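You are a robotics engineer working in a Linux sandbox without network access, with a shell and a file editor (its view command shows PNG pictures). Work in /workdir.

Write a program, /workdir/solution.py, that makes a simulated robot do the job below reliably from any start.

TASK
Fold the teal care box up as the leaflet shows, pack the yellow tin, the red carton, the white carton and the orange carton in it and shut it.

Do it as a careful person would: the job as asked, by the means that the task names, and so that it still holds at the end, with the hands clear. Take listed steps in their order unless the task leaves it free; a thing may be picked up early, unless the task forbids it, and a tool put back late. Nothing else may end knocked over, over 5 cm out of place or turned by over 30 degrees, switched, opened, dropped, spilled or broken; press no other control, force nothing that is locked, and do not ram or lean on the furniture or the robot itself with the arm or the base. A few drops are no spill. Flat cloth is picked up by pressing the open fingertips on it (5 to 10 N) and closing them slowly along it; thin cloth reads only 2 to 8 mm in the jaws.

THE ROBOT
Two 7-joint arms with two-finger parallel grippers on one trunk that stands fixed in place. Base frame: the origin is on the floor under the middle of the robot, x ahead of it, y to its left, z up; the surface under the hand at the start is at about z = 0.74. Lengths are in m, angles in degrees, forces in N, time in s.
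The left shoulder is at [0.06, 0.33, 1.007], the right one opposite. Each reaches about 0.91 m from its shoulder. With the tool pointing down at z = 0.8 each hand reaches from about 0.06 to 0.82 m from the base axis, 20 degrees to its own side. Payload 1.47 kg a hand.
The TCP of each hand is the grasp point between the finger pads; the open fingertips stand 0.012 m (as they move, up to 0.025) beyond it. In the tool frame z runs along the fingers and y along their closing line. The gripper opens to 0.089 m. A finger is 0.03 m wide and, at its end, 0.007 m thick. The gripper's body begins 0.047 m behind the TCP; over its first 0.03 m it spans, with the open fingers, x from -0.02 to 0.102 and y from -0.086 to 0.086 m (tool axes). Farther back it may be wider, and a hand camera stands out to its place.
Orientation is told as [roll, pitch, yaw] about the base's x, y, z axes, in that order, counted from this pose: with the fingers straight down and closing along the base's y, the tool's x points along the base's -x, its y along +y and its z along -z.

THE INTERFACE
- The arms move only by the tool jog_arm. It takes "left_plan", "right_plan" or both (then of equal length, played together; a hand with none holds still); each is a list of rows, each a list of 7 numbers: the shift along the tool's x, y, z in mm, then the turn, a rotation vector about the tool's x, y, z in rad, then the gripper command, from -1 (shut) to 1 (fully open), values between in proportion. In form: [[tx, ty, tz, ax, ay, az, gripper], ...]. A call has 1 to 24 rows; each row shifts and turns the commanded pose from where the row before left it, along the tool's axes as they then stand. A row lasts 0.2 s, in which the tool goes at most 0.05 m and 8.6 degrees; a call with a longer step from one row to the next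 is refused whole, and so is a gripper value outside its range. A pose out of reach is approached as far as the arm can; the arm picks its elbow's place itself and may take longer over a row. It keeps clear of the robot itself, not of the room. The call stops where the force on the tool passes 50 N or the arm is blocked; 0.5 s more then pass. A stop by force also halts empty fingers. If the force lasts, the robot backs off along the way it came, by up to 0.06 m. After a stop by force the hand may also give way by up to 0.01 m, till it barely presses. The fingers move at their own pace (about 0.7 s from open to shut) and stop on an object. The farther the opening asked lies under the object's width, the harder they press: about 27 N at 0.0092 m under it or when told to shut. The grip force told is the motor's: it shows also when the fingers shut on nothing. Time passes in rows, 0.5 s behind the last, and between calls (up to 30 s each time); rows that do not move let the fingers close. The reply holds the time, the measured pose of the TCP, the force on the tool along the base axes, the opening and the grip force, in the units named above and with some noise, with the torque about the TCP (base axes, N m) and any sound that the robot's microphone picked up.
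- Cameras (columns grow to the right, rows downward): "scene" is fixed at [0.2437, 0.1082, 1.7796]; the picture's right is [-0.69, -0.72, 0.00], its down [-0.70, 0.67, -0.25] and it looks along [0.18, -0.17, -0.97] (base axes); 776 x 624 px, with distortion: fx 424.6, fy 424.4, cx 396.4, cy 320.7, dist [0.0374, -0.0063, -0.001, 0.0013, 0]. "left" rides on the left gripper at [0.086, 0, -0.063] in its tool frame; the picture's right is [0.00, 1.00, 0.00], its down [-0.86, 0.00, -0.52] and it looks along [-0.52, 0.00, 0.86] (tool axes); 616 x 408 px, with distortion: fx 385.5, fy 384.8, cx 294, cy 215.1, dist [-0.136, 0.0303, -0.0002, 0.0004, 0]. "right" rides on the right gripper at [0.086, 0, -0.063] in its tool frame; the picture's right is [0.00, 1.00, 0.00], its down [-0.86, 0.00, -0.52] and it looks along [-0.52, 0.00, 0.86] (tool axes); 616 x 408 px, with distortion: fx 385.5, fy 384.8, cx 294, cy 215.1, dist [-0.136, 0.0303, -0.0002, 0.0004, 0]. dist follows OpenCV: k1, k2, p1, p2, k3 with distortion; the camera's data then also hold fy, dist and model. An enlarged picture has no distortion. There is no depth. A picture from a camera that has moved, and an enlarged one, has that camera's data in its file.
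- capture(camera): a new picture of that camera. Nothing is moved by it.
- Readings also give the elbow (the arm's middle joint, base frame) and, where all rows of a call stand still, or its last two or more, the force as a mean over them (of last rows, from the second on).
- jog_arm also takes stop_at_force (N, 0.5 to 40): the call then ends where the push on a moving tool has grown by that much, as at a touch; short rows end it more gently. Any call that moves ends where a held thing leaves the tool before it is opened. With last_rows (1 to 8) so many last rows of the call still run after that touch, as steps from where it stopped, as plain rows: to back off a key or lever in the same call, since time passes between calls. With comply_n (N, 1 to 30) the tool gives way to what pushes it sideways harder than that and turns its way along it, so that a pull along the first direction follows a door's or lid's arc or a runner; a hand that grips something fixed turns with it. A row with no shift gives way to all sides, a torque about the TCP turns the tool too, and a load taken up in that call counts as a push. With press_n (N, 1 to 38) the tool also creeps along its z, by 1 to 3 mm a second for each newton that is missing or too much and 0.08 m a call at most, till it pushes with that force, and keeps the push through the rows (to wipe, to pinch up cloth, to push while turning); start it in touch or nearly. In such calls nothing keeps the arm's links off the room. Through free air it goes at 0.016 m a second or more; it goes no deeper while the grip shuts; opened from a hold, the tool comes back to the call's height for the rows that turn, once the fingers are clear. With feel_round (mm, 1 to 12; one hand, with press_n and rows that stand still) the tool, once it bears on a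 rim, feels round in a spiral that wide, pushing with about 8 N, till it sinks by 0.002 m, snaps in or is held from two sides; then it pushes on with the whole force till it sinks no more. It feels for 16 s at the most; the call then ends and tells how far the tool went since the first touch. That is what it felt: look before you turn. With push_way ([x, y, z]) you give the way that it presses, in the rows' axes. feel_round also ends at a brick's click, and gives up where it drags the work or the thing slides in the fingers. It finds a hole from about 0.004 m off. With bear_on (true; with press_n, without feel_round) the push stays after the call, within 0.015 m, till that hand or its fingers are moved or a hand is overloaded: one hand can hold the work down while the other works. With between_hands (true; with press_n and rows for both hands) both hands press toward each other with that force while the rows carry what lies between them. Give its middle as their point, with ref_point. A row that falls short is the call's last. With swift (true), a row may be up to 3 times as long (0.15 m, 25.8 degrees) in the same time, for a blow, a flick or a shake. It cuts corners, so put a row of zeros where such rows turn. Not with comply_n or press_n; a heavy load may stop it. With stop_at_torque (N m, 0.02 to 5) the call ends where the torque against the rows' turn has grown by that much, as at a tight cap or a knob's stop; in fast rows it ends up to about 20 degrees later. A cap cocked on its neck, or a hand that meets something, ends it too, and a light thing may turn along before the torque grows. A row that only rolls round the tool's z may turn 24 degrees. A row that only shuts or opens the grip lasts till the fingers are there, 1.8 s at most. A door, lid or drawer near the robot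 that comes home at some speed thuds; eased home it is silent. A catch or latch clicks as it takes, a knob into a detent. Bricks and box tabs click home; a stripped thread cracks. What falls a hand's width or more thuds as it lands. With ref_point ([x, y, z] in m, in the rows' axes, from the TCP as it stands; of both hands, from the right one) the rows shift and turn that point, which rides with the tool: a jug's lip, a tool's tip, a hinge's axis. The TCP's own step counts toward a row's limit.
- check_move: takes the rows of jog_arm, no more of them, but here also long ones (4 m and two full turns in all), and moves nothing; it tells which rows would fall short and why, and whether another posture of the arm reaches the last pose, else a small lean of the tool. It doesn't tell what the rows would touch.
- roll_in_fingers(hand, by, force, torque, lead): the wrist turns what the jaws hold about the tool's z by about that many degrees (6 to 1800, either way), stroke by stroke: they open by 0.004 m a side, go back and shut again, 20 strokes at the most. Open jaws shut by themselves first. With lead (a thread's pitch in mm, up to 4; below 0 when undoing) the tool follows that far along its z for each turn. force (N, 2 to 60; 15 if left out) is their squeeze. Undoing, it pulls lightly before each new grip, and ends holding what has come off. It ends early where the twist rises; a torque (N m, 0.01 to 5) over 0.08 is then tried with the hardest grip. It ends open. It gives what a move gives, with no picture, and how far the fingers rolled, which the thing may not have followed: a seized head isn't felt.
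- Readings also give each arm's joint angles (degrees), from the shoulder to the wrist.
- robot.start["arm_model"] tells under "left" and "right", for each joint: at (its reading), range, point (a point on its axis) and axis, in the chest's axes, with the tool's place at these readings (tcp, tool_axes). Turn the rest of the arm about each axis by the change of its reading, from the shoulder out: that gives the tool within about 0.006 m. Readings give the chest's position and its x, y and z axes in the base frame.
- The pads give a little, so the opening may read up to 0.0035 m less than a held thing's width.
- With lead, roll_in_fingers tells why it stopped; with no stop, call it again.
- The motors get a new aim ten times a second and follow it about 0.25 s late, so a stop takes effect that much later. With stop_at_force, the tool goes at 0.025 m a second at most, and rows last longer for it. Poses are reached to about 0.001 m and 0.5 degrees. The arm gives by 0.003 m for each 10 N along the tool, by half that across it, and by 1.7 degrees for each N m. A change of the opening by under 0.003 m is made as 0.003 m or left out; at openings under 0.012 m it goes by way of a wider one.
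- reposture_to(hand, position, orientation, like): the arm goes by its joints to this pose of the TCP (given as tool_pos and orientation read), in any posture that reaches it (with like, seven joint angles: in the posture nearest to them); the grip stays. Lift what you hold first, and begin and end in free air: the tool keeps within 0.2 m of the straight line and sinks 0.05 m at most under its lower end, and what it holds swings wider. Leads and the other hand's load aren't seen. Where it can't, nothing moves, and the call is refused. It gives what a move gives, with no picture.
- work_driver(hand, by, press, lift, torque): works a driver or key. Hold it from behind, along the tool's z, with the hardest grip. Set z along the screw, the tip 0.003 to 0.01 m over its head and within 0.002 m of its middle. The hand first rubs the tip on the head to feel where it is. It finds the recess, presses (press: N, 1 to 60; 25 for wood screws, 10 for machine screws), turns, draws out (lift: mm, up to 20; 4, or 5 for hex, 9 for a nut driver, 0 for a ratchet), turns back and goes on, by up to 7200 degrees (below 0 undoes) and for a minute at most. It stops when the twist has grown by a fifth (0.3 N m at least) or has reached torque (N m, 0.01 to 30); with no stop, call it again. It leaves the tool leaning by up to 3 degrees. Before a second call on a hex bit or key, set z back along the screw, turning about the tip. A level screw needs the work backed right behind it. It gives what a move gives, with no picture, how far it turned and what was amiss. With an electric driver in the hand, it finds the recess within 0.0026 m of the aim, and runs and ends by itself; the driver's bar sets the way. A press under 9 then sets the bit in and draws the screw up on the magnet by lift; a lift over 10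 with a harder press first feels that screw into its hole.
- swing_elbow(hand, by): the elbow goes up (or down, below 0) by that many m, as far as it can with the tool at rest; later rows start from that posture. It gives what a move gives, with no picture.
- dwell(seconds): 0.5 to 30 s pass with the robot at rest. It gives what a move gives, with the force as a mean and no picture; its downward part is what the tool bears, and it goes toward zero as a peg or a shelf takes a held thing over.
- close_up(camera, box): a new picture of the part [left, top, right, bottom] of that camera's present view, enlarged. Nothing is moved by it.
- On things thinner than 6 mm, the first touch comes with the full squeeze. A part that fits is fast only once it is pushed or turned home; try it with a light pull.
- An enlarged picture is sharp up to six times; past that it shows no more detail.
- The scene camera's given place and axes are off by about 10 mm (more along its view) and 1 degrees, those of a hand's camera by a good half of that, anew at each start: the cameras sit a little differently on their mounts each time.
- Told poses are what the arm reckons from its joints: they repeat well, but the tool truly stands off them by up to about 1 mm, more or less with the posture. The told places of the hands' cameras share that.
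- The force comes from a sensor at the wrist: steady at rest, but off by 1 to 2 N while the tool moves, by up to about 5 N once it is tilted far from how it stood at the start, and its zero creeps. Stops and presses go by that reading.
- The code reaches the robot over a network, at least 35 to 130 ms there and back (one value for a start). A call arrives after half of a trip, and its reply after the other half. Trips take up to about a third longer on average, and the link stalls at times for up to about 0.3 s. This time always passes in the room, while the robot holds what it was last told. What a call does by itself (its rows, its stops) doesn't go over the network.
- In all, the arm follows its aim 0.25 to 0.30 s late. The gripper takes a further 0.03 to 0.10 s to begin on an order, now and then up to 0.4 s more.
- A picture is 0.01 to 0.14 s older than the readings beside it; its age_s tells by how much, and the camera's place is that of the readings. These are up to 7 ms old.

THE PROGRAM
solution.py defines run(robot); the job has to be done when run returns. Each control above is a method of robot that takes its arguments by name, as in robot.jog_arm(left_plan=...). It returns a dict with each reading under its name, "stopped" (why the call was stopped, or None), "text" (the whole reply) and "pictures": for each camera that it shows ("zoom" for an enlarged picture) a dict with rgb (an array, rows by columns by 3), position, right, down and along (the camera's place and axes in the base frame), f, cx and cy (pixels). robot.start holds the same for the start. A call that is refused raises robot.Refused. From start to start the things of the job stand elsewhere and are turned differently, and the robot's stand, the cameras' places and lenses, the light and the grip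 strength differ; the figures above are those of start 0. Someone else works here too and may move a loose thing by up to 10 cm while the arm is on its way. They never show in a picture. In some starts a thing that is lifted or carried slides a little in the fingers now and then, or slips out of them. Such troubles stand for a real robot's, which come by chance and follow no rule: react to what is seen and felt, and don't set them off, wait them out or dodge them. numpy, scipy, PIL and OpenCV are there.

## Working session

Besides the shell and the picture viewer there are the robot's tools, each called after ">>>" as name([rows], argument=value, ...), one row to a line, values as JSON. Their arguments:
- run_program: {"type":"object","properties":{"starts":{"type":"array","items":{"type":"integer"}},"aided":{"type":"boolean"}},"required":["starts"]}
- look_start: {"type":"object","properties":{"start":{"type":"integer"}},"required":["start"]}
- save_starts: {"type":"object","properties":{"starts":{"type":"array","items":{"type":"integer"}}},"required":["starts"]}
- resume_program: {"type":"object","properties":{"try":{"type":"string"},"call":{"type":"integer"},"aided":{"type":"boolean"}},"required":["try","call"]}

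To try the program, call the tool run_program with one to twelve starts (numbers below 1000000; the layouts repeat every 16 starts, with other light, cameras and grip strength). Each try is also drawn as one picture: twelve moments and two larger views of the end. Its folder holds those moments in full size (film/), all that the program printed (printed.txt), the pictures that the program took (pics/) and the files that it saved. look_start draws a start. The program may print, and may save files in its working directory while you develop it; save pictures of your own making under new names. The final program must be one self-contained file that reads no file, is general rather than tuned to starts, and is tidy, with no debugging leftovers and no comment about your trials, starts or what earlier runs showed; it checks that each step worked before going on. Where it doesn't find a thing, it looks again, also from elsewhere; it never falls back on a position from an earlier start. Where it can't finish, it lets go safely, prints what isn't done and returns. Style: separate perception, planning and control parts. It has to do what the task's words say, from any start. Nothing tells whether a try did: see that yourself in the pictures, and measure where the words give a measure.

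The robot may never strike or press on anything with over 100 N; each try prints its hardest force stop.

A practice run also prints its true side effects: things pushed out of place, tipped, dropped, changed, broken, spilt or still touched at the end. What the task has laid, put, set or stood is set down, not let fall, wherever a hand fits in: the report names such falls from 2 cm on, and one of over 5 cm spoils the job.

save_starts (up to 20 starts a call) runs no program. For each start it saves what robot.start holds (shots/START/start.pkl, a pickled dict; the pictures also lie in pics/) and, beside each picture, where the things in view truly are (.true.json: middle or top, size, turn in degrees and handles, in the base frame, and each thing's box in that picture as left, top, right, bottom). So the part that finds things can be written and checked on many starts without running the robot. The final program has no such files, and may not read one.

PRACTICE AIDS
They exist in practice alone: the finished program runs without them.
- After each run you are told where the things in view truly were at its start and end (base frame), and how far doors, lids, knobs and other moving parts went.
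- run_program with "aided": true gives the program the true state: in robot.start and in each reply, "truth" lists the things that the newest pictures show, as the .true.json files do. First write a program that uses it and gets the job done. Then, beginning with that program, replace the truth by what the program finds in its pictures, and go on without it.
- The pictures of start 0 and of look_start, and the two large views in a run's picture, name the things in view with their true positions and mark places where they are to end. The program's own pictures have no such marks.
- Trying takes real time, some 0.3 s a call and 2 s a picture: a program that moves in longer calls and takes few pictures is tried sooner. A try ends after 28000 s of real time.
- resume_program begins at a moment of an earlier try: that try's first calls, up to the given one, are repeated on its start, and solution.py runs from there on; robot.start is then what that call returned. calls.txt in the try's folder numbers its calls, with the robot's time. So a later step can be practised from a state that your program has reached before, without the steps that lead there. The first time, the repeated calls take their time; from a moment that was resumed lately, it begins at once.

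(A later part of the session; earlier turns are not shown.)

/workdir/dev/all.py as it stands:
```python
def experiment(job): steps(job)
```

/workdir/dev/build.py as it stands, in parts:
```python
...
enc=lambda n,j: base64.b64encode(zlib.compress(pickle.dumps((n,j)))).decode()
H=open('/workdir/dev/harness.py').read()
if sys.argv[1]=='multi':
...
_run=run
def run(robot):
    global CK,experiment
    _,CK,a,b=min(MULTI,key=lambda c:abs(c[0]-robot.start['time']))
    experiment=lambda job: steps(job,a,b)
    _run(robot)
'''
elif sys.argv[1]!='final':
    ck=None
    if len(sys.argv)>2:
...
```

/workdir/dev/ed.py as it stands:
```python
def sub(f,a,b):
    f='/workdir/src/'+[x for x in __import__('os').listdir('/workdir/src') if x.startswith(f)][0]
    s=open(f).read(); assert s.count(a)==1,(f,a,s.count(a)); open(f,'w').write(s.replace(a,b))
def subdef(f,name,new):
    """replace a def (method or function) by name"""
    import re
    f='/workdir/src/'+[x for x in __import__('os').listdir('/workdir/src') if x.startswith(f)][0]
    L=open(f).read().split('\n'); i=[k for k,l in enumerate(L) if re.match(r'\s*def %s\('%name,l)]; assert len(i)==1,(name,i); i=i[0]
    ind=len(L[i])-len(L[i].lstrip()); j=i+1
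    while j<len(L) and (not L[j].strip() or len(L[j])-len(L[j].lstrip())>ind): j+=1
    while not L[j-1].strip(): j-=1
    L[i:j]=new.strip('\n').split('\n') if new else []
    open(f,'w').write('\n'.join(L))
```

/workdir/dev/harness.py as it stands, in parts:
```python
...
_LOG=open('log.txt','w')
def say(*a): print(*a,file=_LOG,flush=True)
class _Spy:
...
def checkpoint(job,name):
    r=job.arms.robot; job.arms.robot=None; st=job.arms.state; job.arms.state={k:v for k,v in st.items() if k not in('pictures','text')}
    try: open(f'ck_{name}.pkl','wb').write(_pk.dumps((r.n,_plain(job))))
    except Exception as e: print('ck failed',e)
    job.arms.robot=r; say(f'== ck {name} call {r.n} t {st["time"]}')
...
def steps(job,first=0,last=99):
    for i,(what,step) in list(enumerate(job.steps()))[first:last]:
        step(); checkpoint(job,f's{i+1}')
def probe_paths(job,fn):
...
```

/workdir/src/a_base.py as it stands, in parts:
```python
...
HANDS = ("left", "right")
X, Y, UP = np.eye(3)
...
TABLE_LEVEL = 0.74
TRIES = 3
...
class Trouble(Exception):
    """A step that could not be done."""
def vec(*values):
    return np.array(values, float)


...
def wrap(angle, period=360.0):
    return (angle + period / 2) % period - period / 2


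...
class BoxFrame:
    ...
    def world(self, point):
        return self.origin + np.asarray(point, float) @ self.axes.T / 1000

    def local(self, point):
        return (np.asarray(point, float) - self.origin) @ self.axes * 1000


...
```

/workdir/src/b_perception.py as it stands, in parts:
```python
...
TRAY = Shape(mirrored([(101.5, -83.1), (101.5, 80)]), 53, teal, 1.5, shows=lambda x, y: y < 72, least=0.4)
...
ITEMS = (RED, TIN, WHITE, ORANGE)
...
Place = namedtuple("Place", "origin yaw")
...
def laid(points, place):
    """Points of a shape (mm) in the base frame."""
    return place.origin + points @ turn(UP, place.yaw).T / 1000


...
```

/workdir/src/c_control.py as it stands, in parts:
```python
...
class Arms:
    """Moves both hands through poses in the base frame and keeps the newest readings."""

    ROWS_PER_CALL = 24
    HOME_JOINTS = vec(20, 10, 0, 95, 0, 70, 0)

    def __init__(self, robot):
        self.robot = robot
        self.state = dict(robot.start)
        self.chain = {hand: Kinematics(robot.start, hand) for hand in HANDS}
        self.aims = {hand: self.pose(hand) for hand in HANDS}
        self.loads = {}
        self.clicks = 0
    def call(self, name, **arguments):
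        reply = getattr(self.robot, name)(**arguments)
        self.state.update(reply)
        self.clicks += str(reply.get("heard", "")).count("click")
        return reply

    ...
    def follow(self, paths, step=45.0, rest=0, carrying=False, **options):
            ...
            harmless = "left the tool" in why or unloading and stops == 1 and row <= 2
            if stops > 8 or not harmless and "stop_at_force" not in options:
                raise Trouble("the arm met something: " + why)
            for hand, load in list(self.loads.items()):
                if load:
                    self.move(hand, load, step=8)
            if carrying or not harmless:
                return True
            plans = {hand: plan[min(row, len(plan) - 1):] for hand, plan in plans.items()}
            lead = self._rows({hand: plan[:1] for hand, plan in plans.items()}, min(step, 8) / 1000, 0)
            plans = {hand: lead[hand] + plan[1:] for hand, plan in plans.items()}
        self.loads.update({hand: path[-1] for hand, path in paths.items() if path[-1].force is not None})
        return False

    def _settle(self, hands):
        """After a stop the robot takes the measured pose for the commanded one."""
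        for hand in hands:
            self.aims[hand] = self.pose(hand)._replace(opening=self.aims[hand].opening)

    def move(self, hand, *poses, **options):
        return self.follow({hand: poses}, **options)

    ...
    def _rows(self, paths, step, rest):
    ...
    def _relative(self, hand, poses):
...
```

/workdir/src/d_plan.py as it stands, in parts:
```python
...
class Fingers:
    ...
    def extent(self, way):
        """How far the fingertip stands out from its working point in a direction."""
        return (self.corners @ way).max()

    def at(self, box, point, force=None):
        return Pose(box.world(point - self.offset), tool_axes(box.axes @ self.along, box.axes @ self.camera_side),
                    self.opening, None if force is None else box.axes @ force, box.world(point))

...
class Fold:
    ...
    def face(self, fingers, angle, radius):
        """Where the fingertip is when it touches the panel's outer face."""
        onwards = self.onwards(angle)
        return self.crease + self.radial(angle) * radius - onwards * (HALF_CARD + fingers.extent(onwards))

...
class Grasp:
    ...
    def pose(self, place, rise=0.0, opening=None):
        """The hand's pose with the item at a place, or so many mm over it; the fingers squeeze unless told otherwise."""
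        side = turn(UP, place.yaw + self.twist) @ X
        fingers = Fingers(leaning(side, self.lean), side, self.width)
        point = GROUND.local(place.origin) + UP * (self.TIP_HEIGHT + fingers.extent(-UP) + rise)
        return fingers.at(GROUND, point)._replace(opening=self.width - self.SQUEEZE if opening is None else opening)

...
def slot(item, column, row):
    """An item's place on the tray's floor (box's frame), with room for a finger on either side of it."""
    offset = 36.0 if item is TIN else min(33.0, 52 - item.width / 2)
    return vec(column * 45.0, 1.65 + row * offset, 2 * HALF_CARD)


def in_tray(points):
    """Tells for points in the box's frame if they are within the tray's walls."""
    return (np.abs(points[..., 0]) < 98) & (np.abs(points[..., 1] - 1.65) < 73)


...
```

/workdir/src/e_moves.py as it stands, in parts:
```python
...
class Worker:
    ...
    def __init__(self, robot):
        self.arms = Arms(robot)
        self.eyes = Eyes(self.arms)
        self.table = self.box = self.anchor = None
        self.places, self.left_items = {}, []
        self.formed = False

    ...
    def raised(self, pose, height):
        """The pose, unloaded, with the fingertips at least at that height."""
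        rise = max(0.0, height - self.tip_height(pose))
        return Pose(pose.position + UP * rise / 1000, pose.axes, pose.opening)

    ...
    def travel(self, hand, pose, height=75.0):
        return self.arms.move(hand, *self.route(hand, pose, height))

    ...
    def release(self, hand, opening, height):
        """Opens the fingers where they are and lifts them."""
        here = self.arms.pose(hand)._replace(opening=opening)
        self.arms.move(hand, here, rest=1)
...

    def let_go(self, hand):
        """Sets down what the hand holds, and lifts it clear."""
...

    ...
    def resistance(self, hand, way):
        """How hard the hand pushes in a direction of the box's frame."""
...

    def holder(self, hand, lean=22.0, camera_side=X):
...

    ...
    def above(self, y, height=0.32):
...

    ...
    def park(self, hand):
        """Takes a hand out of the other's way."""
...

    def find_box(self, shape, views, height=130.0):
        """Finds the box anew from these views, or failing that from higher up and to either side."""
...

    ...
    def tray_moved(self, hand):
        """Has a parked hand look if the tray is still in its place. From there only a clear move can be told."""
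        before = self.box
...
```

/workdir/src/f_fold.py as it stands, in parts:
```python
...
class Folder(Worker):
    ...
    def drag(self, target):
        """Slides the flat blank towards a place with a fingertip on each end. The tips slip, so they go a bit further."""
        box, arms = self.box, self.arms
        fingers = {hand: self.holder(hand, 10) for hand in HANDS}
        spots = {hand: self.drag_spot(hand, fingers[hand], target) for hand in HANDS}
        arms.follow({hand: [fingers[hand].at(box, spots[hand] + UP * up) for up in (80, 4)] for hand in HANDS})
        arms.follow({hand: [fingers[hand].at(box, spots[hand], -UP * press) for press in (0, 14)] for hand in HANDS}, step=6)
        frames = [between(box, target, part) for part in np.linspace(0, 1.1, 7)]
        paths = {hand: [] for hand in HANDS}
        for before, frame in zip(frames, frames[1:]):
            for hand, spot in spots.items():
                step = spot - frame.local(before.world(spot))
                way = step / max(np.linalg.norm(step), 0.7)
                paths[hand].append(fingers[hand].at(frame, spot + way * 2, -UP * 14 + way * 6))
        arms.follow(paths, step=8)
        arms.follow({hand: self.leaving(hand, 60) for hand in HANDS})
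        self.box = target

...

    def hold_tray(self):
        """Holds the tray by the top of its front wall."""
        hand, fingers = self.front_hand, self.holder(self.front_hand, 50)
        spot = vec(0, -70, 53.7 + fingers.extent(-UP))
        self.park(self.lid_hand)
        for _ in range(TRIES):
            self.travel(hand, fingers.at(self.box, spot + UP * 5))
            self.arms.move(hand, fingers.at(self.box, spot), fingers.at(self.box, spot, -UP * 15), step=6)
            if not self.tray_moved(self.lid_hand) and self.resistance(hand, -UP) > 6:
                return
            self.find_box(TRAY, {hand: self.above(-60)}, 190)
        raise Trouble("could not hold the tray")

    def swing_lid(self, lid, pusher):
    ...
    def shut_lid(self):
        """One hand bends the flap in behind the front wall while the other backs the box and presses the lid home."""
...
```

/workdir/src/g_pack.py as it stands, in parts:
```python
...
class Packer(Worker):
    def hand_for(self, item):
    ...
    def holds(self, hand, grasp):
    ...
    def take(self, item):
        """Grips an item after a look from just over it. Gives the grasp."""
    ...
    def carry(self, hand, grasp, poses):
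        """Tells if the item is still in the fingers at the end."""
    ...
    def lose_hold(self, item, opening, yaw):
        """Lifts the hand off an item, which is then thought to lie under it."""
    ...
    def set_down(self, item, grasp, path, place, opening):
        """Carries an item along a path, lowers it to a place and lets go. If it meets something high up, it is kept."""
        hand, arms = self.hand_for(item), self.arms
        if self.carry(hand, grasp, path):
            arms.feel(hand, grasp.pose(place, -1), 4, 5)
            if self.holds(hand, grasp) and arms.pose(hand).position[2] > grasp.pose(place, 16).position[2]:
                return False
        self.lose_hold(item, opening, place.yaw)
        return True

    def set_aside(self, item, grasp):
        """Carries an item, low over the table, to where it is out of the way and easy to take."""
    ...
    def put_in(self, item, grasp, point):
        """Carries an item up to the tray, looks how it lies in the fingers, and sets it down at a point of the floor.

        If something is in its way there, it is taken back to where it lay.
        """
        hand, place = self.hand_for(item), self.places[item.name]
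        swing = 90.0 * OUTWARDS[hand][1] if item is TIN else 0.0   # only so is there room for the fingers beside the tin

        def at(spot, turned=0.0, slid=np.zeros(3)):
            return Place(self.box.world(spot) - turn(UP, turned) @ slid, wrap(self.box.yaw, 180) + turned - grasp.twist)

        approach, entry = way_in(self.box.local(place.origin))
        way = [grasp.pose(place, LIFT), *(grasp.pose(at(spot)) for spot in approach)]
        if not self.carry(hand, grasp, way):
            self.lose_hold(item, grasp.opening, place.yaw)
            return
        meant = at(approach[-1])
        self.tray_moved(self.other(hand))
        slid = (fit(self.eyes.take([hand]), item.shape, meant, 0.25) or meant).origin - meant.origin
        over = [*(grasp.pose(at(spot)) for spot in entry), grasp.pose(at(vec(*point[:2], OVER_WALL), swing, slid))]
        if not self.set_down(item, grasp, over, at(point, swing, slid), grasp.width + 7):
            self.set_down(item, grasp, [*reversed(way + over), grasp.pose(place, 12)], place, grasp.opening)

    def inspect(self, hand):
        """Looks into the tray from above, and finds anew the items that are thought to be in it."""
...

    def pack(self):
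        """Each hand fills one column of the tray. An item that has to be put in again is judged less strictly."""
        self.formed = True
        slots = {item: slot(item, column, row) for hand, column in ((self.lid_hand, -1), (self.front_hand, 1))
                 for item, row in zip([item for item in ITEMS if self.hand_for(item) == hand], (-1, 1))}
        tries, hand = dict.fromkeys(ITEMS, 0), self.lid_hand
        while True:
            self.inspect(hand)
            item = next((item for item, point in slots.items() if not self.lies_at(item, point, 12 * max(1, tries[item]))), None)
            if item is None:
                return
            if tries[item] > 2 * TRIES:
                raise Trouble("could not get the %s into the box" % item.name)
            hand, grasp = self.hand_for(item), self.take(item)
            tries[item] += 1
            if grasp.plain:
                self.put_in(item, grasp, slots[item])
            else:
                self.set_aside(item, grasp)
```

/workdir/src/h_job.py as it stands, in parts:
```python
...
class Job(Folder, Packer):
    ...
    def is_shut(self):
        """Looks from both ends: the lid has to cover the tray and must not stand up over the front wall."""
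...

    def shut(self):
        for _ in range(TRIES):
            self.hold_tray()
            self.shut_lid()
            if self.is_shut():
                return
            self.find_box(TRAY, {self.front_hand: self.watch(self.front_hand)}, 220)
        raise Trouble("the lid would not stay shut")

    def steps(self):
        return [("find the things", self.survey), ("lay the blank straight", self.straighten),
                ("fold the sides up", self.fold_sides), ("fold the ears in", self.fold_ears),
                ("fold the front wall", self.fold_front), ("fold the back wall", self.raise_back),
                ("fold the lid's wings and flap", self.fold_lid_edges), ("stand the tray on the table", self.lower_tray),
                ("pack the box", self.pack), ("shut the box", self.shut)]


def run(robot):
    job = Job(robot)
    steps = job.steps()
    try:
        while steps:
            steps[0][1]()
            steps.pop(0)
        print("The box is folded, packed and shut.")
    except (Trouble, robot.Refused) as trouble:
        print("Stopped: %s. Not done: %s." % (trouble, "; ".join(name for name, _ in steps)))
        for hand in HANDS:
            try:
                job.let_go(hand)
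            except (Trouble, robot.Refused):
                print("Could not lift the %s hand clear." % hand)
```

```bash
cd /workdir && W=400 dev/lg 074 -40 | sed 's/|F.*//' | paste - - | cut -c1-170; tail -5 runs/074*/log.txt | cut -c1-200
```

```text
Traceback (most recent call last):	  File "solution.py", line 1739, in run
  File "solution.py", line 1763, in experiment	    job.box=true_box(job); box=job.box; target=work_place(job.table,box)
            ~~~~~~~~^^^^^	  File "solution.py", line 1705, in true_box
KeyError: 'teal care box'	
  File "solution.py", line 1705, in true_box
    t=truth(job); b=t['teal care box']; pts=[(vec(0,0),b['centre'][:2])]
                    ~^^^^^^^^^^^^^^^^^
KeyError: 'teal care box'
```

>>> resume_program(try="072_start37", call=34, aided=true)

```text
start 37: the program ran to its end; ended at 63 s after 13 calls; force stops 0; side effects: care box inner is still touched; care box lid is still touched; picture: runs/075_start37/film.png
truly, at the start (base frame, m): teal care box middle [0.457, -0.02, 0.741], turned 33.0 degrees; yellow tin middle [0.618, 0.363, 0.75], turned -50.0 degrees; teal care box inside top [0.456, -0.019, 0.743], turned 33.0 degrees; red carton middle [0.634, 0.24, 0.75], turned -156.0 degrees; white carton middle [0.446, -0.386, 0.749], turned -40.0 degrees; orange carton middle [0.451, -0.491, 0.75], turned 157.0 degrees; teal care box left front ear middle [0.409, -0.18, 0.741], turned to -0.0 degrees (shut 90.0, open 0.0); teal care box inner wall middle [0.546, -0.158, 0.741], turned to -0.0 degrees (shut 90.0, open 0.0); teal care box wall top middle [0.531, -0.135, 0.741], turned to -0.0 degrees (shut 90.0, open 0.0); teal care box right lid wing middle [0.439, 0.221, 0.741], turned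 to 0.0 degrees (shut 90.0, open 0.0); teal care box right back ear middle [0.505, 0.138, 0.741], turned to 0.0 degrees (shut 90.0, open 0.0); teal care box front wall middle [0.515, -0.11, 0.741], turned to -0.0 degrees (shut 90.0, open 0.0); teal care box lid middle [0.343, 0.155, 0.741], turned to -0.0 degrees (shut 90.0, open 0.0); teal care box back wall middle [0.398, 0.07, 0.741], turned to -0.0 degrees (shut 90.0, open 0.0); teal care box lid flap middle [0.289, 0.237, 0.741], turned to 0.0 degrees (shut 90.0, open 0.0); teal care box right side middle [0.563, 0.049, 0.741], turned to 0.0 degrees (shut 90.0, open 0.0)
truly, at the end (base frame, m): teal care box middle [0.436, -0.085, 0.742], turned 3.0 degrees; yellow tin middle [0.618, 0.363, 0.75], turned -50.0 degrees; teal care box inside top [0.436, -0.083, 0.743], turned 3.0 degrees; red carton middle [0.517, 0.413, 0.75], turned -156.0 degrees; orange carton middle [0.451, -0.491, 0.75], turned 157.0 degrees; teal care box inner wall middle [0.443, -0.249, 0.741], turned to 0.2 degrees (shut 90.0, open 0.0); teal care box wall top middle [0.442, -0.221, 0.741], turned to -0.2 degrees (shut 90.0, open 0.0); teal care box right lid wing middle [0.543, 0.133, 0.742], turned to 0.2 degrees (shut 90.0, open 0.0); teal care box front wall middle [0.441, -0.192, 0.741], turned to 0.0 degrees (shut 90.0, open 0.0); teal care box lid flap middle [0.422, 0.222, 0.742], turned to 0.2 degrees (shut 90.0, open 0.0); teal care box lid middle [0.426, 0.124, 0.741], turned to 0.0 degrees (shut 90.0, open 0.0); teal care box left front ear middle [0.314, -0.198, 0.742], turned to 0.0 degrees (shut 90.0, open 0.0); teal care box right back ear middle [0.558, 0.028, 0.742], turned to 0.0 degrees (shut 90.0, open 0.0); teal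 care box back wall middle [0.431, 0.022, 0.742], turned to -0.1 degrees (shut 90.0, open 0.0); teal care box right front ear middle [0.568, -0.187, 0.742], turned to 0.0 degrees (shut 90.0, open 0.0); teal care box left side middle [0.309, -0.091, 0.742], turned to 0.1 degrees (shut 90.0, open 0.0)
truly, parts that move: teal care box left front ear turns from 90 (shut) to 0 (open) degrees: -0 at the start, -0 to -0 on the way, 0 at the end; teal care box inner wall turns from 90 (shut) to 0 (open) degrees: -0 at the start, -0 to 0.2 on the way, 0.2 at the end; teal care box wall top turns from 90 (shut) to 0 (open) degrees: -0 at the start, -0.2 to -0 on the way, -0.2 at the end; teal care box right lid wing turns from 90 (shut) to 0 (open) degrees: 0 at the start, 0 to 0.2 on the way, 0.2 at the end; teal care box right back ear turns from 90 (shut) to 0 (open) degrees: 0 at the start, 0 to 0 on the way, 0 at the end; teal care box front wall turns from 90 (shut) to 0 (open) degrees: -0 at the start, -0 to -0 on the way, 0 at the end; teal care box lid turns from 90 (shut) to 0 (open) degrees: -0 at the start, -0 to 0.1 on the way, 0 at the end; teal care box back wall turns from 90 (shut) to 0 (open) degrees: -0 at the start, -0.1 to -0 on the way, -0.1 at the end
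```

```bash
cd /workdir && W=400 dev/lg 075 -40 | sed 's/|F.*//' | paste - - | cut -c1-170
```

```text
35 51s  |L [64 257 1.8] F[-7.4 7 23.3] w0 	    0 [43.3, -3.1, -25.8, 163.6, 23.2, 13.3, 25.9] [ 0.5  0.3 -4.7]
36 52s  |L [72.3 250.4 2.2] F[-5.1 5.8 17.4] w0 	    2 [43.9, -1.2, -26.4, 161.1, 27.0, 14.7, 19.8] [ 0.8  0.1 -4.5]
37 53s  |L [80.7 243.3 2.1] F[-4.2 5.1 14.7] w0 	    4 [43.8, 0.7, -26.5, 158.8, 29.1, 15.8, 15.2] [ 0.6 -0.3 -4.1]
38 54s  |L [87.3 235.6 2.4] F[-4.3 5.1 15.4] w0 	    6 [43.4, 2.7, -26.2, 156.1, 31.2, 17.6, 10.5] [ 0.9 -0.3 -4.4]
39 55s  |L [94.8 227.7 2.1] F[-3.4 5.2 13] w0 	    8 [42.8, 4.6, -25.9, 153.4, 31.5, 19.4, 7.4] [ 0.4 -1.2 -4.2]
40 56s  |L [100.5 218.3 2.1] F[-1.8 5.6 12.9] w0 	    10 [42.2, 6.6, -25.3, 150.8, 32.3, 21.1, 3.6] [ 0.8 -0.6 -4.2]
41 57s  |L [107.1 208.6 2.3] F[-2.9 4.7 12] w0 	    12 [41.4, 8.5, -24.5, 148.1, 32.8, 22.7, 0.3] [ 0.3 -1.  -4.5]
42 58s  |L [112.5 198.6 2.2] F[-2.3 5.9 14.3] w0 	    14 [40.7, 10.4, -23.8, 145.4, 33.0, 24.3, -2.2] [ 0.6 -1.3 -4.6]
43 59s  |L [117.6 187.3 2] F[-1.8 7.1 14.4] w0 	    16 [43.8, 12.7, -26.7, 142.3, 34.4, 26.4, -5.6] [ 0.3 -1.  -4.5]
44 60s  |L [122.5 175.8 2.1] F[-2.1 6.5 14.2] w0 	    18 [43.1, 14.6, -25.9, 139.4, 34.1, 28.0, -8] [ 0.  -1.2 -4.8]
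45 61s  |L [127.2 164.3 2.1] F[-1.3 6.8 14.1] w0 	    20 [42.5, 16.4, -25.1, 136.6, 33.8, 29.6, -9.8] [-0.2 -2.  -4.9]
46 62s  |L [130.5 151.6 2.3] F[-1 6.7 13.6] w0 	    22 [41.5, 18.3, -23.9, 133.6, 34.0, 31.3, -12.3] [-0.1 -2.  -5.3]
47 63s  |L [132.3 144.4 2.2] F[-1.1 6.2 13.2] w0 	    24 [41.3, 19.3, -23.5, 132.1, 33.6, 32.1, -13.1] [-0.7 -1.2 -5.3]
```

```bash
cd /workdir && cat > /tmp/e.py <<'E'
exec(open('/workdir/dev/ed.py').read())
subdef('c_','follow','''
    def follow(self, paths, step=45.0, rest=0, rows=24, carrying=False, **options):
        """Plays lists of poses, one list for each hand named, at most `step` mm a row and so many rows a call.

        Tells if it ended early, by a touch that was asked for or because the thing carried left the fingers.
        Card that springs out from between the fingers stops a call too; then the path is taken up again. So it is,
        once and gently, after a jolt.
        """
        plans, stops, jolts = self._rows(paths, step / 1000, rest), 0, 0
        self.loads.update(dict.fromkeys(paths))
        while any(plans.values()):
            part = {hand + "_plan": self._relative(hand, plan[:rows]) for hand, plan in plans.items()}
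            reply = self.call("jog_arm", **part, **options)
            why = reply["stopped"] or ""
            if any("out of reach" in key for key in reply):
                self._settle(paths)
                raise Trouble("a pose was out of the arm's reach")
            if not why:
                plans = {hand: plan[rows:] for hand, plan in plans.items()}
                continue
            self._settle(HANDS)
            emptied = "left the tool" in why
            touched = not emptied and "stop_at_force" in options
            stops, jolts = stops + 1, jolts + (not emptied and not touched)
            if stops > 8 or jolts > 1:
                raise Trouble("the arm met something: " + why)
            for hand, load in list(self.loads.items()):
                if load:
                    self.move(hand, load, step=8)
            if touched or emptied and carrying:
                return True
            row = int(next(iter(re.findall(r"row (\\d+)", why)), rows))
            plans = {hand: plan[min(row - 2 * (not emptied) * (row > 1), len(plan) - 1):] for hand, plan in plans.items()}
            lead = self._rows({hand: plan[:1] for hand, plan in plans.items()}, min(step, 8) / 1000, 0)
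            plans = {hand: lead[hand] + plan[1:] for hand, plan in plans.items()}
            rows = 2 if jolts else rows
        self.loads.update({hand: path[-1] for hand, path in paths.items() if path[-1].force is not None})
        return False
''')
sub('c_','row - 2 * (not emptied) * (row > 1), len','row, len')
sub('c_','    ROWS_PER_CALL = 24\n','')
sub('f_','arms.follow(paths, step=8)','arms.follow(paths, step=8, rows=3)')
E
python3 /tmp/e.py && grep -n ROWS_PER src/*.py; python3 dev/build.py all.py; for s in 34 41; do W=130 dev/lg 072_start$s 'roll_inner<fold|prise<cre|crease_roll<' | sed 's/<[a-z_]*//'; done; W=150 dev/lg 072_start38 '^(1[6-9]|2[0-9]|3[0-9]) |   !' | head -24 | grep -v 'look<'
```

```text
107 207s prise |F [1.1 -119.8 47.5] F[-0.7 -7.6 3.8] w89 | iw=17 wt=39
108 208s crease_roll |F [0.5 -152.4 7] F[0.3 0.2 0] w88 | iw=2 wt=13
109 211s crease_roll |F [0.4 -84.8 29.7] F[1.4 -3 2.1] w51 | fw=3 iw=14 wt=114
110 213s crease_roll |F [0.4 -140.8 58] F[0 -0.5 0] w88 | fw=1 iw=5 wt=56
123 230s roll_inner |F [0.4 -66.7 7] F[0.7 -4.7 0.5] w40 | fw=90 iw=49
124 231s roll_inner |F [0.4 -70.6 7.8] F[0.1 -9.5 3.1] w30 | iw=66 wt=93 d[1 -1] 0
125 232s roll_inner |F [0.3 -70.9 8.9] F[0.6 -6.7 1] w24 | iw=75 wt=87 d[1 0] -1
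126 234s roll_inner |F [0.4 -73.4 10.3] F[0.8 -3.7 -2.4] w20 | fw=89 iw=86 ls=89 wt=81 d[1 0] -1 tilt1
127 236s roll_inner |F [0.2 -75.3 11.4] F[1.5 -5 -2.8] w15 | iw=101 wt=72
128 237s roll_inner |F [0.2 -75.6 10.7] F[3 2.2 -8.1] w15 | iw=102 d[1 -1] 0
129 238s roll_inner |F [0.7 -74.9 10.2] F[-1.8 -4.8 5.6] w22 | fw=90 iw=93 lfe=91 wt=75 d[0 -1] 0
130 240s roll_inner |F [0.9 -79.5 10.2] F[-1.9 -10.6 6.3] w12 | iw=109 lfe=90 wt=71 d[1 -1] 0
131 241s roll_inner |F [1 -78.4 10.2] F[0.9 -5.1 2.3] w10 | d[1 0] 0
99 193s prise |F [1 -120.5 47.2] F[0 -8.2 4.6] w89 | iw=20 wt=36 d[0 0] 0
100 195s crease_roll |F [-1 -153.1 6.7] F[0.1 -0.8 -0.1] w89 | iw=5 wt=13
101 198s crease_roll |F [-0.1 -83.4 29.9] F[2.3 -3.2 1.8] w50 | fw=3 iw=16 rfe=77 wt=113
102 200s crease_roll |F [-0.7 -140.6 57.6] F[0.3 -0.4 -0.4] w89 | fw=1 iw=7 rfe=75 wt=56
115 216s roll_inner |F [-0.4 -67 7.6] F[-0.4 -7.1 2.3] w40 | iw=48
116 217s roll_inner |F [-0.3 -71.1 7.6] F[-1.1 -12.5 7.7] w31 | iw=63 wt=95 d[0 0] 0
117 219s roll_inner |F [-0.3 -71.3 9] F[-1 -11.6 5.8] w25 | iw=70 wt=90
118 220s roll_inner |F [-0.6 -73.3 10.3] F[1.3 -4.7 -1.7] w22 | fw=89 iw=78 wt=86
119 222s roll_inner |F [-0.6 -75 12.7] F[2.1 -5.3 -2.2] w17 | iw=93 wt=76 d[0 0] 0 tilt1
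120 224s roll_inner |F [-1.2 -76.3 13.5] F[1 0.4 -8] w16 | iw=100 wt=73 d[0 -1] 0 tilt1
121 225s roll_inner |F [-0.3 -76.8 8.2] F[-2.2 -10.3 4.7] w21 | fw=90 iw=102 wt=70 d[0 -1] 0
122 226s roll_inner |F [0.2 -80.3 8.5] F[-3 -15.1 7] w13 | iw=110 d[0 0] 0
123 227s roll_inner |F [0 -78.9 9.6] F[-1.2 -10.8 4.5] w10 |
16 26s park<take |F [-205.5 -159.8 370.5] F[0 -0.4 -0.2] w89 | d[0 0] 0
19 30s take<make_room |L [242.7 171.8 33.4] F[0.1 -0.1 0.3] w68 | red[4 -1 43]
20 32s feel<take |L [242.9 173 11.1] F[0.5 0.1 -0.1] w68 | red[5 -0 20]
21 33s take<make_room |L [243.1 172.1 6.2] F[-0.1 0.1 0] w42 | red[5 0 20]
22 35s carry<set_down! |L [311.8 272.1 30.4] F[0.3 0.1 0.2] w30 |
   ! ['stopped in row 7 (left hand): the held thing left the tool; the commanded pose is now the measured one']
23 37s release<lose_hold |L [311.6 271.8 35.6] F[0.2 0.2 0.1] w68 |
24 37s release<lose_hold |L [311.7 272.4 75] F[-0.2 0.4 -0.2] w68 |
29 43s take<make_room |L [268.2 204 32.3] F[-0.1 -0.4 -0.2] w68 | red[1 -1 42]
30 45s feel<take |L [268.1 203.9 10.5] F[-0.2 0.1 0.1] w68 | red[1 -1 20]
31 46s take<make_room |L [268.1 204.1 5.3] F[-0.2 -0.1 -0.1] w41 | red[1 0 19]
32 48s carry<set_down |L [328.8 298.5 17.7] F[-0.1 0.1 -0.6] w41 | red[1 1 20]
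33 50s feel<set_down |L [329.1 297.9 5.1] F[0.6 -0.3 1.3] w41 | red[1 0 19]
34 51s release<lose_hold |L [328.8 298.2 9.5] F[0.2 0.1 -0.1] w68 | red[1 0 19]
35 52s release<lose_hold |L [327.7 298.1 74.1] F[0.1 0.4 -0.7] w68 |
39 57s untwist<look |L [79.3 214.8 263.4] F[0 0.3 0] w88 |
   ! ['heard: click, click']
   ! ['stopped in row 1 (left hand): the held thing left the tool; the commanded pose is now the measured one']
```

```bash
cd /workdir && cat > /tmp/e.py <<'E'
exec(open('/workdir/dev/ed.py').read())
sub('e_','self.places, self.left_items = {}, []','self.places, self.left_items, self.fallen = {}, [], set()')
subdef('g_','lose_hold','''
    def let_be(self, item, grasp, opening, yaw):
        """Lifts the hand off an item, set down or fallen, which is then thought to lie under it."""
        hand = self.hand_for(item)
        self.fallen = self.fallen - {item.name} if self.holds(hand, grasp) else self.fallen | {item.name}
        self.places[item.name] = Place(vec(*self.arms.pose(hand).position[:2], TABLE_LEVEL), yaw)
        self.release(hand, opening, 75)
''')
sub('g_','self.lose_hold(item, opening, place.yaw)','self.let_be(item, grasp, opening, place.yaw)')
sub('g_','self.lose_hold(item, grasp.opening, place.yaw)','self.let_be(item, grasp, grasp.opening, place.yaw)')
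subdef('g_','lies_at','''
    def is_inside(self, item):
        return in_tray(self.box.local(laid(item.shape.points * 0.9, self.places[item.name]))).all()

    def is_packed(self, item, point):
        """Tells if an item was set down in the tray, near enough to its point to leave room for the others."""
        place = self.places[item.name]
        return (self.is_inside(item) and item.name not in self.fallen
                and np.abs(self.box.local(place.origin) - point)[:2].max() < 12
                and abs(wrap(place.yaw - self.box.yaw, item.shape.period)) < 15)

    def pack_item(self, item, point):
        """An item that lies askew in the tray is put in again if the fingers can get at it."""
        for attempt in range(8):
            if self.is_packed(item, point) or attempt >= TRIES and self.is_inside(item):
                return
            try:
                grasp = self.take(item)
            except Trouble:
                if self.is_inside(item):
                    return
                raise
            if grasp.plain:
                self.put_in(item, grasp, point)
            else:
                self.set_aside(item, grasp)
            self.inspect(self.hand_for(item))
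        raise Trouble("could not get the %s into the box" % item.name)
''')
subdef('g_','pack','''
    def pack(self):
        """Each hand fills one column of the tray."""
        self.formed = True
        self.inspect(self.lid_hand)
        for hand, column in ((self.lid_hand, -1), (self.front_hand, 1)):
            for item, row in zip([item for item in ITEMS if self.hand_for(item) == hand], (-1, 1)):
                self.pack_item(item, slot(item, column, row))
        if not all(map(self.is_inside, ITEMS)):
            raise Trouble("an item is out of the box")
''')
subdef('h_','shut','''
    def shut(self):
        self.hold_tray()
        self.shut_lid()
        if not self.is_shut():
            raise Trouble("the lid did not stay shut")
''')
subdef('h_','steps','''
    def steps(self):
        """What is to be done, by which method, and how often that may be begun."""
        return [("find the things", self.survey, 2), ("lay the blank straight", self.straighten, TRIES),
                ("fold the sides up", self.fold_sides, 1), ("fold the ears in", self.fold_ears, 1),
                ("fold the front wall", self.fold_front, 1), ("fold the back wall", self.raise_back, 1),
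                ("fold the lid's wings and flap", self.fold_lid_edges, 1), ("stand the tray on the table", self.lower_tray, 1),
                ("pack the box", self.pack, TRIES), ("shut the box", self.shut, TRIES)]

    def attempt(self, name, step, tries):
        """Tells if a step got done. Whenever it fails, both hands let go."""
        for _ in range(tries):
            try:
                step()
                return True
            except (Trouble, self.arms.robot.Refused) as trouble:
                print("Trying to %s: %s." % (name, trouble))
            for hand in HANDS:
                try:
                    self.let_go(hand)
                except (Trouble, self.arms.robot.Refused):
                    print("Could not lift the %s hand clear." % hand)
        return False
''')
subdef('h_','run','''
def run(robot):
    job = Job(robot)
    steps = job.steps()
    while steps and job.attempt(*steps[0]):
        steps.pop(0)
    print("Not done: %s." % "; ".join(step[0] for step in steps) if steps else "The box is folded, packed and shut.")
''')
subdef('f_','hold_tray','''
    def hold_tray(self):
        """Holds the tray by the top of its front wall, and makes sure that it has not been moved meanwhile."""
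        hand, fingers = self.front_hand, self.holder(self.front_hand, 50)
        spot = vec(0, -70, 53.7 + fingers.extent(-UP))
        self.park(self.lid_hand)
        self.find_box(TRAY, {hand: self.above(-70, 0.34)}, 220)
        self.travel(hand, fingers.at(self.box, vec(0, -120, 110)), 110)
        self.arms.move(hand, fingers.at(self.box, spot + UP * 5))
        self.arms.move(hand, fingers.at(self.box, spot), fingers.at(self.box, spot, -UP * 15), step=6)
        if self.tray_moved(self.lid_hand) or self.resistance(hand, -UP) < 6:
            raise Trouble("missed the tray's front wall")
''')
s=open('/workdir/dev/harness.py').read()
s=s.replace('''    for i,(what,step) in list(enumerate(job.steps()))[first:last]:
        step(); checkpoint(job,f's{i+1}')''','''    job.__dict__.setdefault('fallen',set())
    for i,st in list(enumerate(job.steps()))[first:last]:
        if not job.attempt(*st): say('FAILED',st[0]); return
        checkpoint(job,f's{i+1}')''').replace("def say(*a): print(*a,file=_LOG,flush=True)","_print=print\ndef say(*a): _print(*a,file=_LOG,flush=True)\ndef print(*a): say('   !P',*a); _print(*a)")
open('/workdir/dev/harness.py','w').write(s)
E
python3 /tmp/e.py; cat > dev/x21.py <<'E'
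def experiment(job):
    # faults: first item let fall into the tray askew; third item's carry aborted with Trouble; first shut aborted with lid nearly shut
    n={'sd':0,'shut':0}; sd=Job.set_down; sw=Job.swing_lid; arms=job.arms
    def set_down(self,item,grasp,path,place,opening):
        n['sd']+=1; hand=self.hand_for(item)
        if n['sd']==1:
            p=grasp.pose(Place(self.box.world(vec(10,12,45)),place.yaw+35))
            self.carry(hand,grasp,path[:-1]+[self.raised(p,72),p]); arms.move(hand,p._replace(opening=grasp.width+9),rest=2); arms.move(hand,self.raised(p,70),rest=2)
            self.let_be(item,grasp,opening,place.yaw); return True
        if n['sd']==4: raise Trouble('injected')
        return sd(self,item,grasp,path,place,opening)
    def swing(self,lid,pusher):
        sw(self,lid,pusher); n['shut']+=1
        if n['shut']==1:
            arms.move(self.lid_hand,*[pusher.at(self.box, lid.face(pusher, a, 90)) for a in (150,160,140,120)])
            raise Trouble('injected')
    Job.set_down=set_down; Job.swing_lid=swing
    steps(job,8)
E
python3 dev/build.py x21.py 072_start39 s8
```

```text
/workdir/runs/072_start39/ck_s8.pkl call 168
```

>>> resume_program(try="072_start39", call=168, aided=true)

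```text
start 39: the program ran to its end; ended at 588 s after 157 calls; force stops 0; side effects: none; picture: runs/076_start39/film.png
truly, at the start (base frame, m): teal care box middle [0.598, -0.069, 0.741], turned -17.0 degrees; yellow tin middle [0.471, 0.448, 0.75], turned -26.0 degrees; teal care box inside top [0.599, -0.068, 0.743], turned -17.0 degrees; red carton middle [0.643, 0.349, 0.75], turned 72.0 degrees; white carton middle [0.626, -0.445, 0.749], turned 98.0 degrees; orange carton middle [0.697, -0.34, 0.75], turned 78.0 degrees; teal care box left front ear middle [0.446, -0.136, 0.741], turned to -0.0 degrees (shut 90.0, open 0.0); teal care box left lid wing middle [0.548, 0.168, 0.741], turned to 0.0 degrees (shut 90.0, open 0.0); teal care box left back ear middle [0.508, 0.069, 0.741], turned to 0.0 degrees (shut 90.0, open 0.0); teal care box inner wall middle [0.551, -0.227, 0.741], turned to -0.0 degrees (shut 90.0, open 0.0); teal care box wall top middle [0.559, -0.2, 0.741], turned to -0.0 degrees (shut 90.0, open 0.0); teal care box front wall middle [0.567, -0.172, 0.741], turned to -0.0 degrees (shut 90.0, open 0.0); teal care box left side middle [0.477, -0.033, 0.741], turned to 0.0 degrees (shut 90.0, open 0.0); teal care box lid middle [0.659, 0.131, 0.741], turned to 0.0 degrees (shut 90.0, open 0.0); teal care box back wall middle [0.629, 0.033, 0.741], turned to -0.0 degrees (shut 90.0, open 0.0); teal care box right front ear middle [0.689, -0.209, 0.741], turned to -0.0 degrees (shut 90.0, open 0.0)
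truly, at the end (base frame, m): teal care box inside top [0.517, -0.1, 0.743], turned -2.0 degrees; teal care box wall top middle [0.515, -0.18, 0.793], turned to 90.4 degrees (shut 90.0, open 0.0); teal care box front wall middle [0.515, -0.184, 0.767], turned to 89.4 degrees (shut 90.0, open 0.0); teal care box inner wall middle [0.515, -0.176, 0.767], turned to 88.8 degrees (shut 90.0, open 0.0); teal care box lid flap middle [0.515, -0.172, 0.767], turned to 85.7 degrees (shut 90.0, open 0.0); teal care box lid middle [0.517, -0.095, 0.79], turned to 94.0 degrees (shut 90.0, open 0.0); teal care box back wall middle [0.519, -0.019, 0.767], turned to 87.6 degrees (shut 90.0, open 0.0); teal care box left lid wing middle [0.42, -0.095, 0.771], turned to 89.7 degrees (shut 90.0, open 0.0); teal care box right lid wing middle [0.613, -0.1, 0.771], turned to 91.5 degrees (shut 90.0, open 0.0); teal care box left side middle [0.415, -0.099, 0.767], turned to 89.8 degrees (shut 90.0, open 0.0); teal care box right side middle [0.618, -0.105, 0.767], turned to 89.7 degrees (shut 90.0, open 0.0)
truly, parts that move: teal care box left front ear turns from 90 (shut) to 0 (open) degrees: -0 at the start, -78.8 to 149.2 on the way, 89.6 at the end; teal care box left lid wing turns from 90 (shut) to 0 (open) degrees: 0 at the start, 0 to 172 on the way, 89.7 at the end; teal care box left back ear turns from 90 (shut) to 0 (open) degrees: 0 at the start, -78.8 to 172 on the way, 89.5 at the end; teal care box inner wall turns from 90 (shut) to 0 (open) degrees: -0 at the start, -0 to 110.9 on the way, 88.8 at the end; teal care box wall top turns from 90 (shut) to 0 (open) degrees: -0 at the start, -0.1 to 115.8 on the way, 90.4 at the end; teal care box front wall turns from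 90 (shut) to 0 (open) degrees: -0 at the start, -0 to 90.6 on the way, 89.4 at the end; teal care box left side turns from 90 (shut) to 0 (open) degrees: 0 at the start, 0 to 161.4 on the way, 89.8 at the end; teal care box lid turns from 90 (shut) to 0 (open) degrees: 0 at the start, -0.9 to 94 on the way, 94 at the end
Trying to pack the box: injected.
Trying to shut the box: injected.
```

```bash
cd /workdir && W=150 dev/lg 076 '== ck|!|FAIL|Error|feel|let_go|hold_tray|swing'
```

```text
177 345s feel<take |L [123.2 441.1 10.4] F[0 0.5 -0.3] w68 | red[2 -0 20]
195 375s feel<take |L [8.3 12.1 10.7] F[-0.4 0.5 -0.4] w68 | red[3 1 17]
202 385s feel<set_down |L [-43.1 -30 8.1] F[-0.1 0.6 -0.3] w41 | red[2 0 17]
210 396s feel<take |L [-50.2 541.1 11.6] F[-0.4 0.4 -0.4] w78 | yel[1 1 18]
217 413s feel<set_down! |L [-44.1 38.7 9.1] F[0 0.2 0.1] w52 | yel[1 0 19]
226 428s feel<take |F [112.7 -350.1 10.3] F[-0.1 -0.2 0] w62 | whi[1 -0 22]
   !P Trying to pack the box: injected.
234 437s release<let_go |L [0 229.1 315.2] F[-0.4 0.5 -0.4] w89 |
235 438s release<let_go |L [0 229.1 315.2] F[-0.1 0.4 -0.3] w89 |
236 440s feel<let_go! |F [113.3 -150.2 6.4] F[-0.2 -0.1 0] w35 | whi[1 -0 22]
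237 442s release<let_go |F [113.3 -150.2 7.4] F[-0.4 -0.1 -0.2] w45 | whi[1 -0 22]
238 443s release<let_go |F [112.6 -149.9 220.2] F[-0.6 0 -0.2] w45 |
250 465s feel<take |F [112.7 -149.3 9.8] F[-0.5 -0.2 0] w63 | whi[2 1 21]
257 476s feel<set_down! |F [46.5 -31.7 8.9] F[-0.2 0.2 0.2] w35 | whi[2 -0 22]
265 488s feel<take |F [-1.2 -304.8 9.1] F[-0.4 -0.2 -0.2] w60 | ora[1 -1 20]
272 500s feel<set_down! |F [46.8 34.6 8.8] F[0 -0.6 0.1] w34 | whi[5 65 22] ora[1 0 21]
== ck s9 call 276 t 505.1
279 510s hold_tray<shut |F [-1.3 -119.9 108.9] F[-1.5 1 -0.7] w0 |
280 512s hold_tray<shut |F [0.2 -70.3 62.2] F[-1.5 1 -0.9] w0 |
281 513s hold_tray<shut |F [-0.2 -70.4 56.2] F[-0.7 0.7 13.1] w0 |
284 518s swing_lid<swing |L [0 281.1 16] F[-0.7 1 0] w0 |
285 522s swing_lid<swing |L [-0.7 11.6 108.1] F[-0.4 1.6 1.2] w0 | bw=90 lid=52
286 525s swing<shut_lid |L [-0.1 38.9 132.2] F[-1.4 1 0.2] w0 | bw=78 iw=89 lid=44 flap=37 wt=90 d[5 -4] -1
   !P Trying to shut the box: injected.
287 526s release<let_go |L [0.8 37.9 132] F[-0.7 1 0.1] w10 |
288 527s release<let_go |L [-0.5 38.1 223.4] F[-1 0.8 0.2] w10 | lid=39 flap=43
289 528s release<let_go |F [0.4 -74.3 55.9] F[-1.4 1.3 1.4] w10 |
290 530s release<let_go |F [0 -75.2 223.3] F[-1.2 0.9 -1.1] w10 | bw=63 lbe=89 flap=44
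291 533s park<hold_tray |L [0.7 229.1 315.2] F[-0.5 0.8 -0.6] w89 | lid=28 flap=46
294 538s hold_tray<shut |F [-1.6 -120.4 109.3] F[-1.2 0.9 -0.9] w0 | d[2 -1] 0
295 540s hold_tray<shut |F [-1.3 -70.5 62.5] F[-1.6 0.6 -0.7] w0 |
296 541s hold_tray<shut |F [-0.9 -70 56.3] F[-1.9 0.8 13.1] w0 |
303 551s swing_lid<swing |L [-0.6 282.2 16.2] F[-0.7 0.6 0] w0 |
304 555s swing_lid<swing |L [-0.4 11.3 107.9] F[-0.9 1.3 0.6] w0 | bw=89 lid=54
313 572s shut_lid<shut! |L [-0.1 49.2 54.2] F[-0.4 2.5 0.5] w70 |F [-3.1 -75.5 58.8] F[-1.4 0.4 -0.8] w0 | lid=78 flap=96 d[3 -2] 0
   ! ['stopped in row 3 (left hand): the held thing left the tool; the commanded pose is now the measured one']
== ck s10 call 325 t 588.0
```

```bash
cd /workdir; cp -r src bak/src_076; ls pics runs/001*/pics runs/002*/pics 2>/dev/null | head -60 | tr '\n' ' '
```

```text
pics:  runs/002_start3/pics: 000_left.json 000_left.png 000_right.json 000_right.png 000_scene.json 000_scene.png 001_zoom.json 001_zoom.png 002_zoom.json 002_zoom.png 003_zoom.json 003_zoom.png 004_zoom.json 004_zoom.png 005_zoom.json 005_zoom.png 006_zoom.json 006_zoom.png 
```

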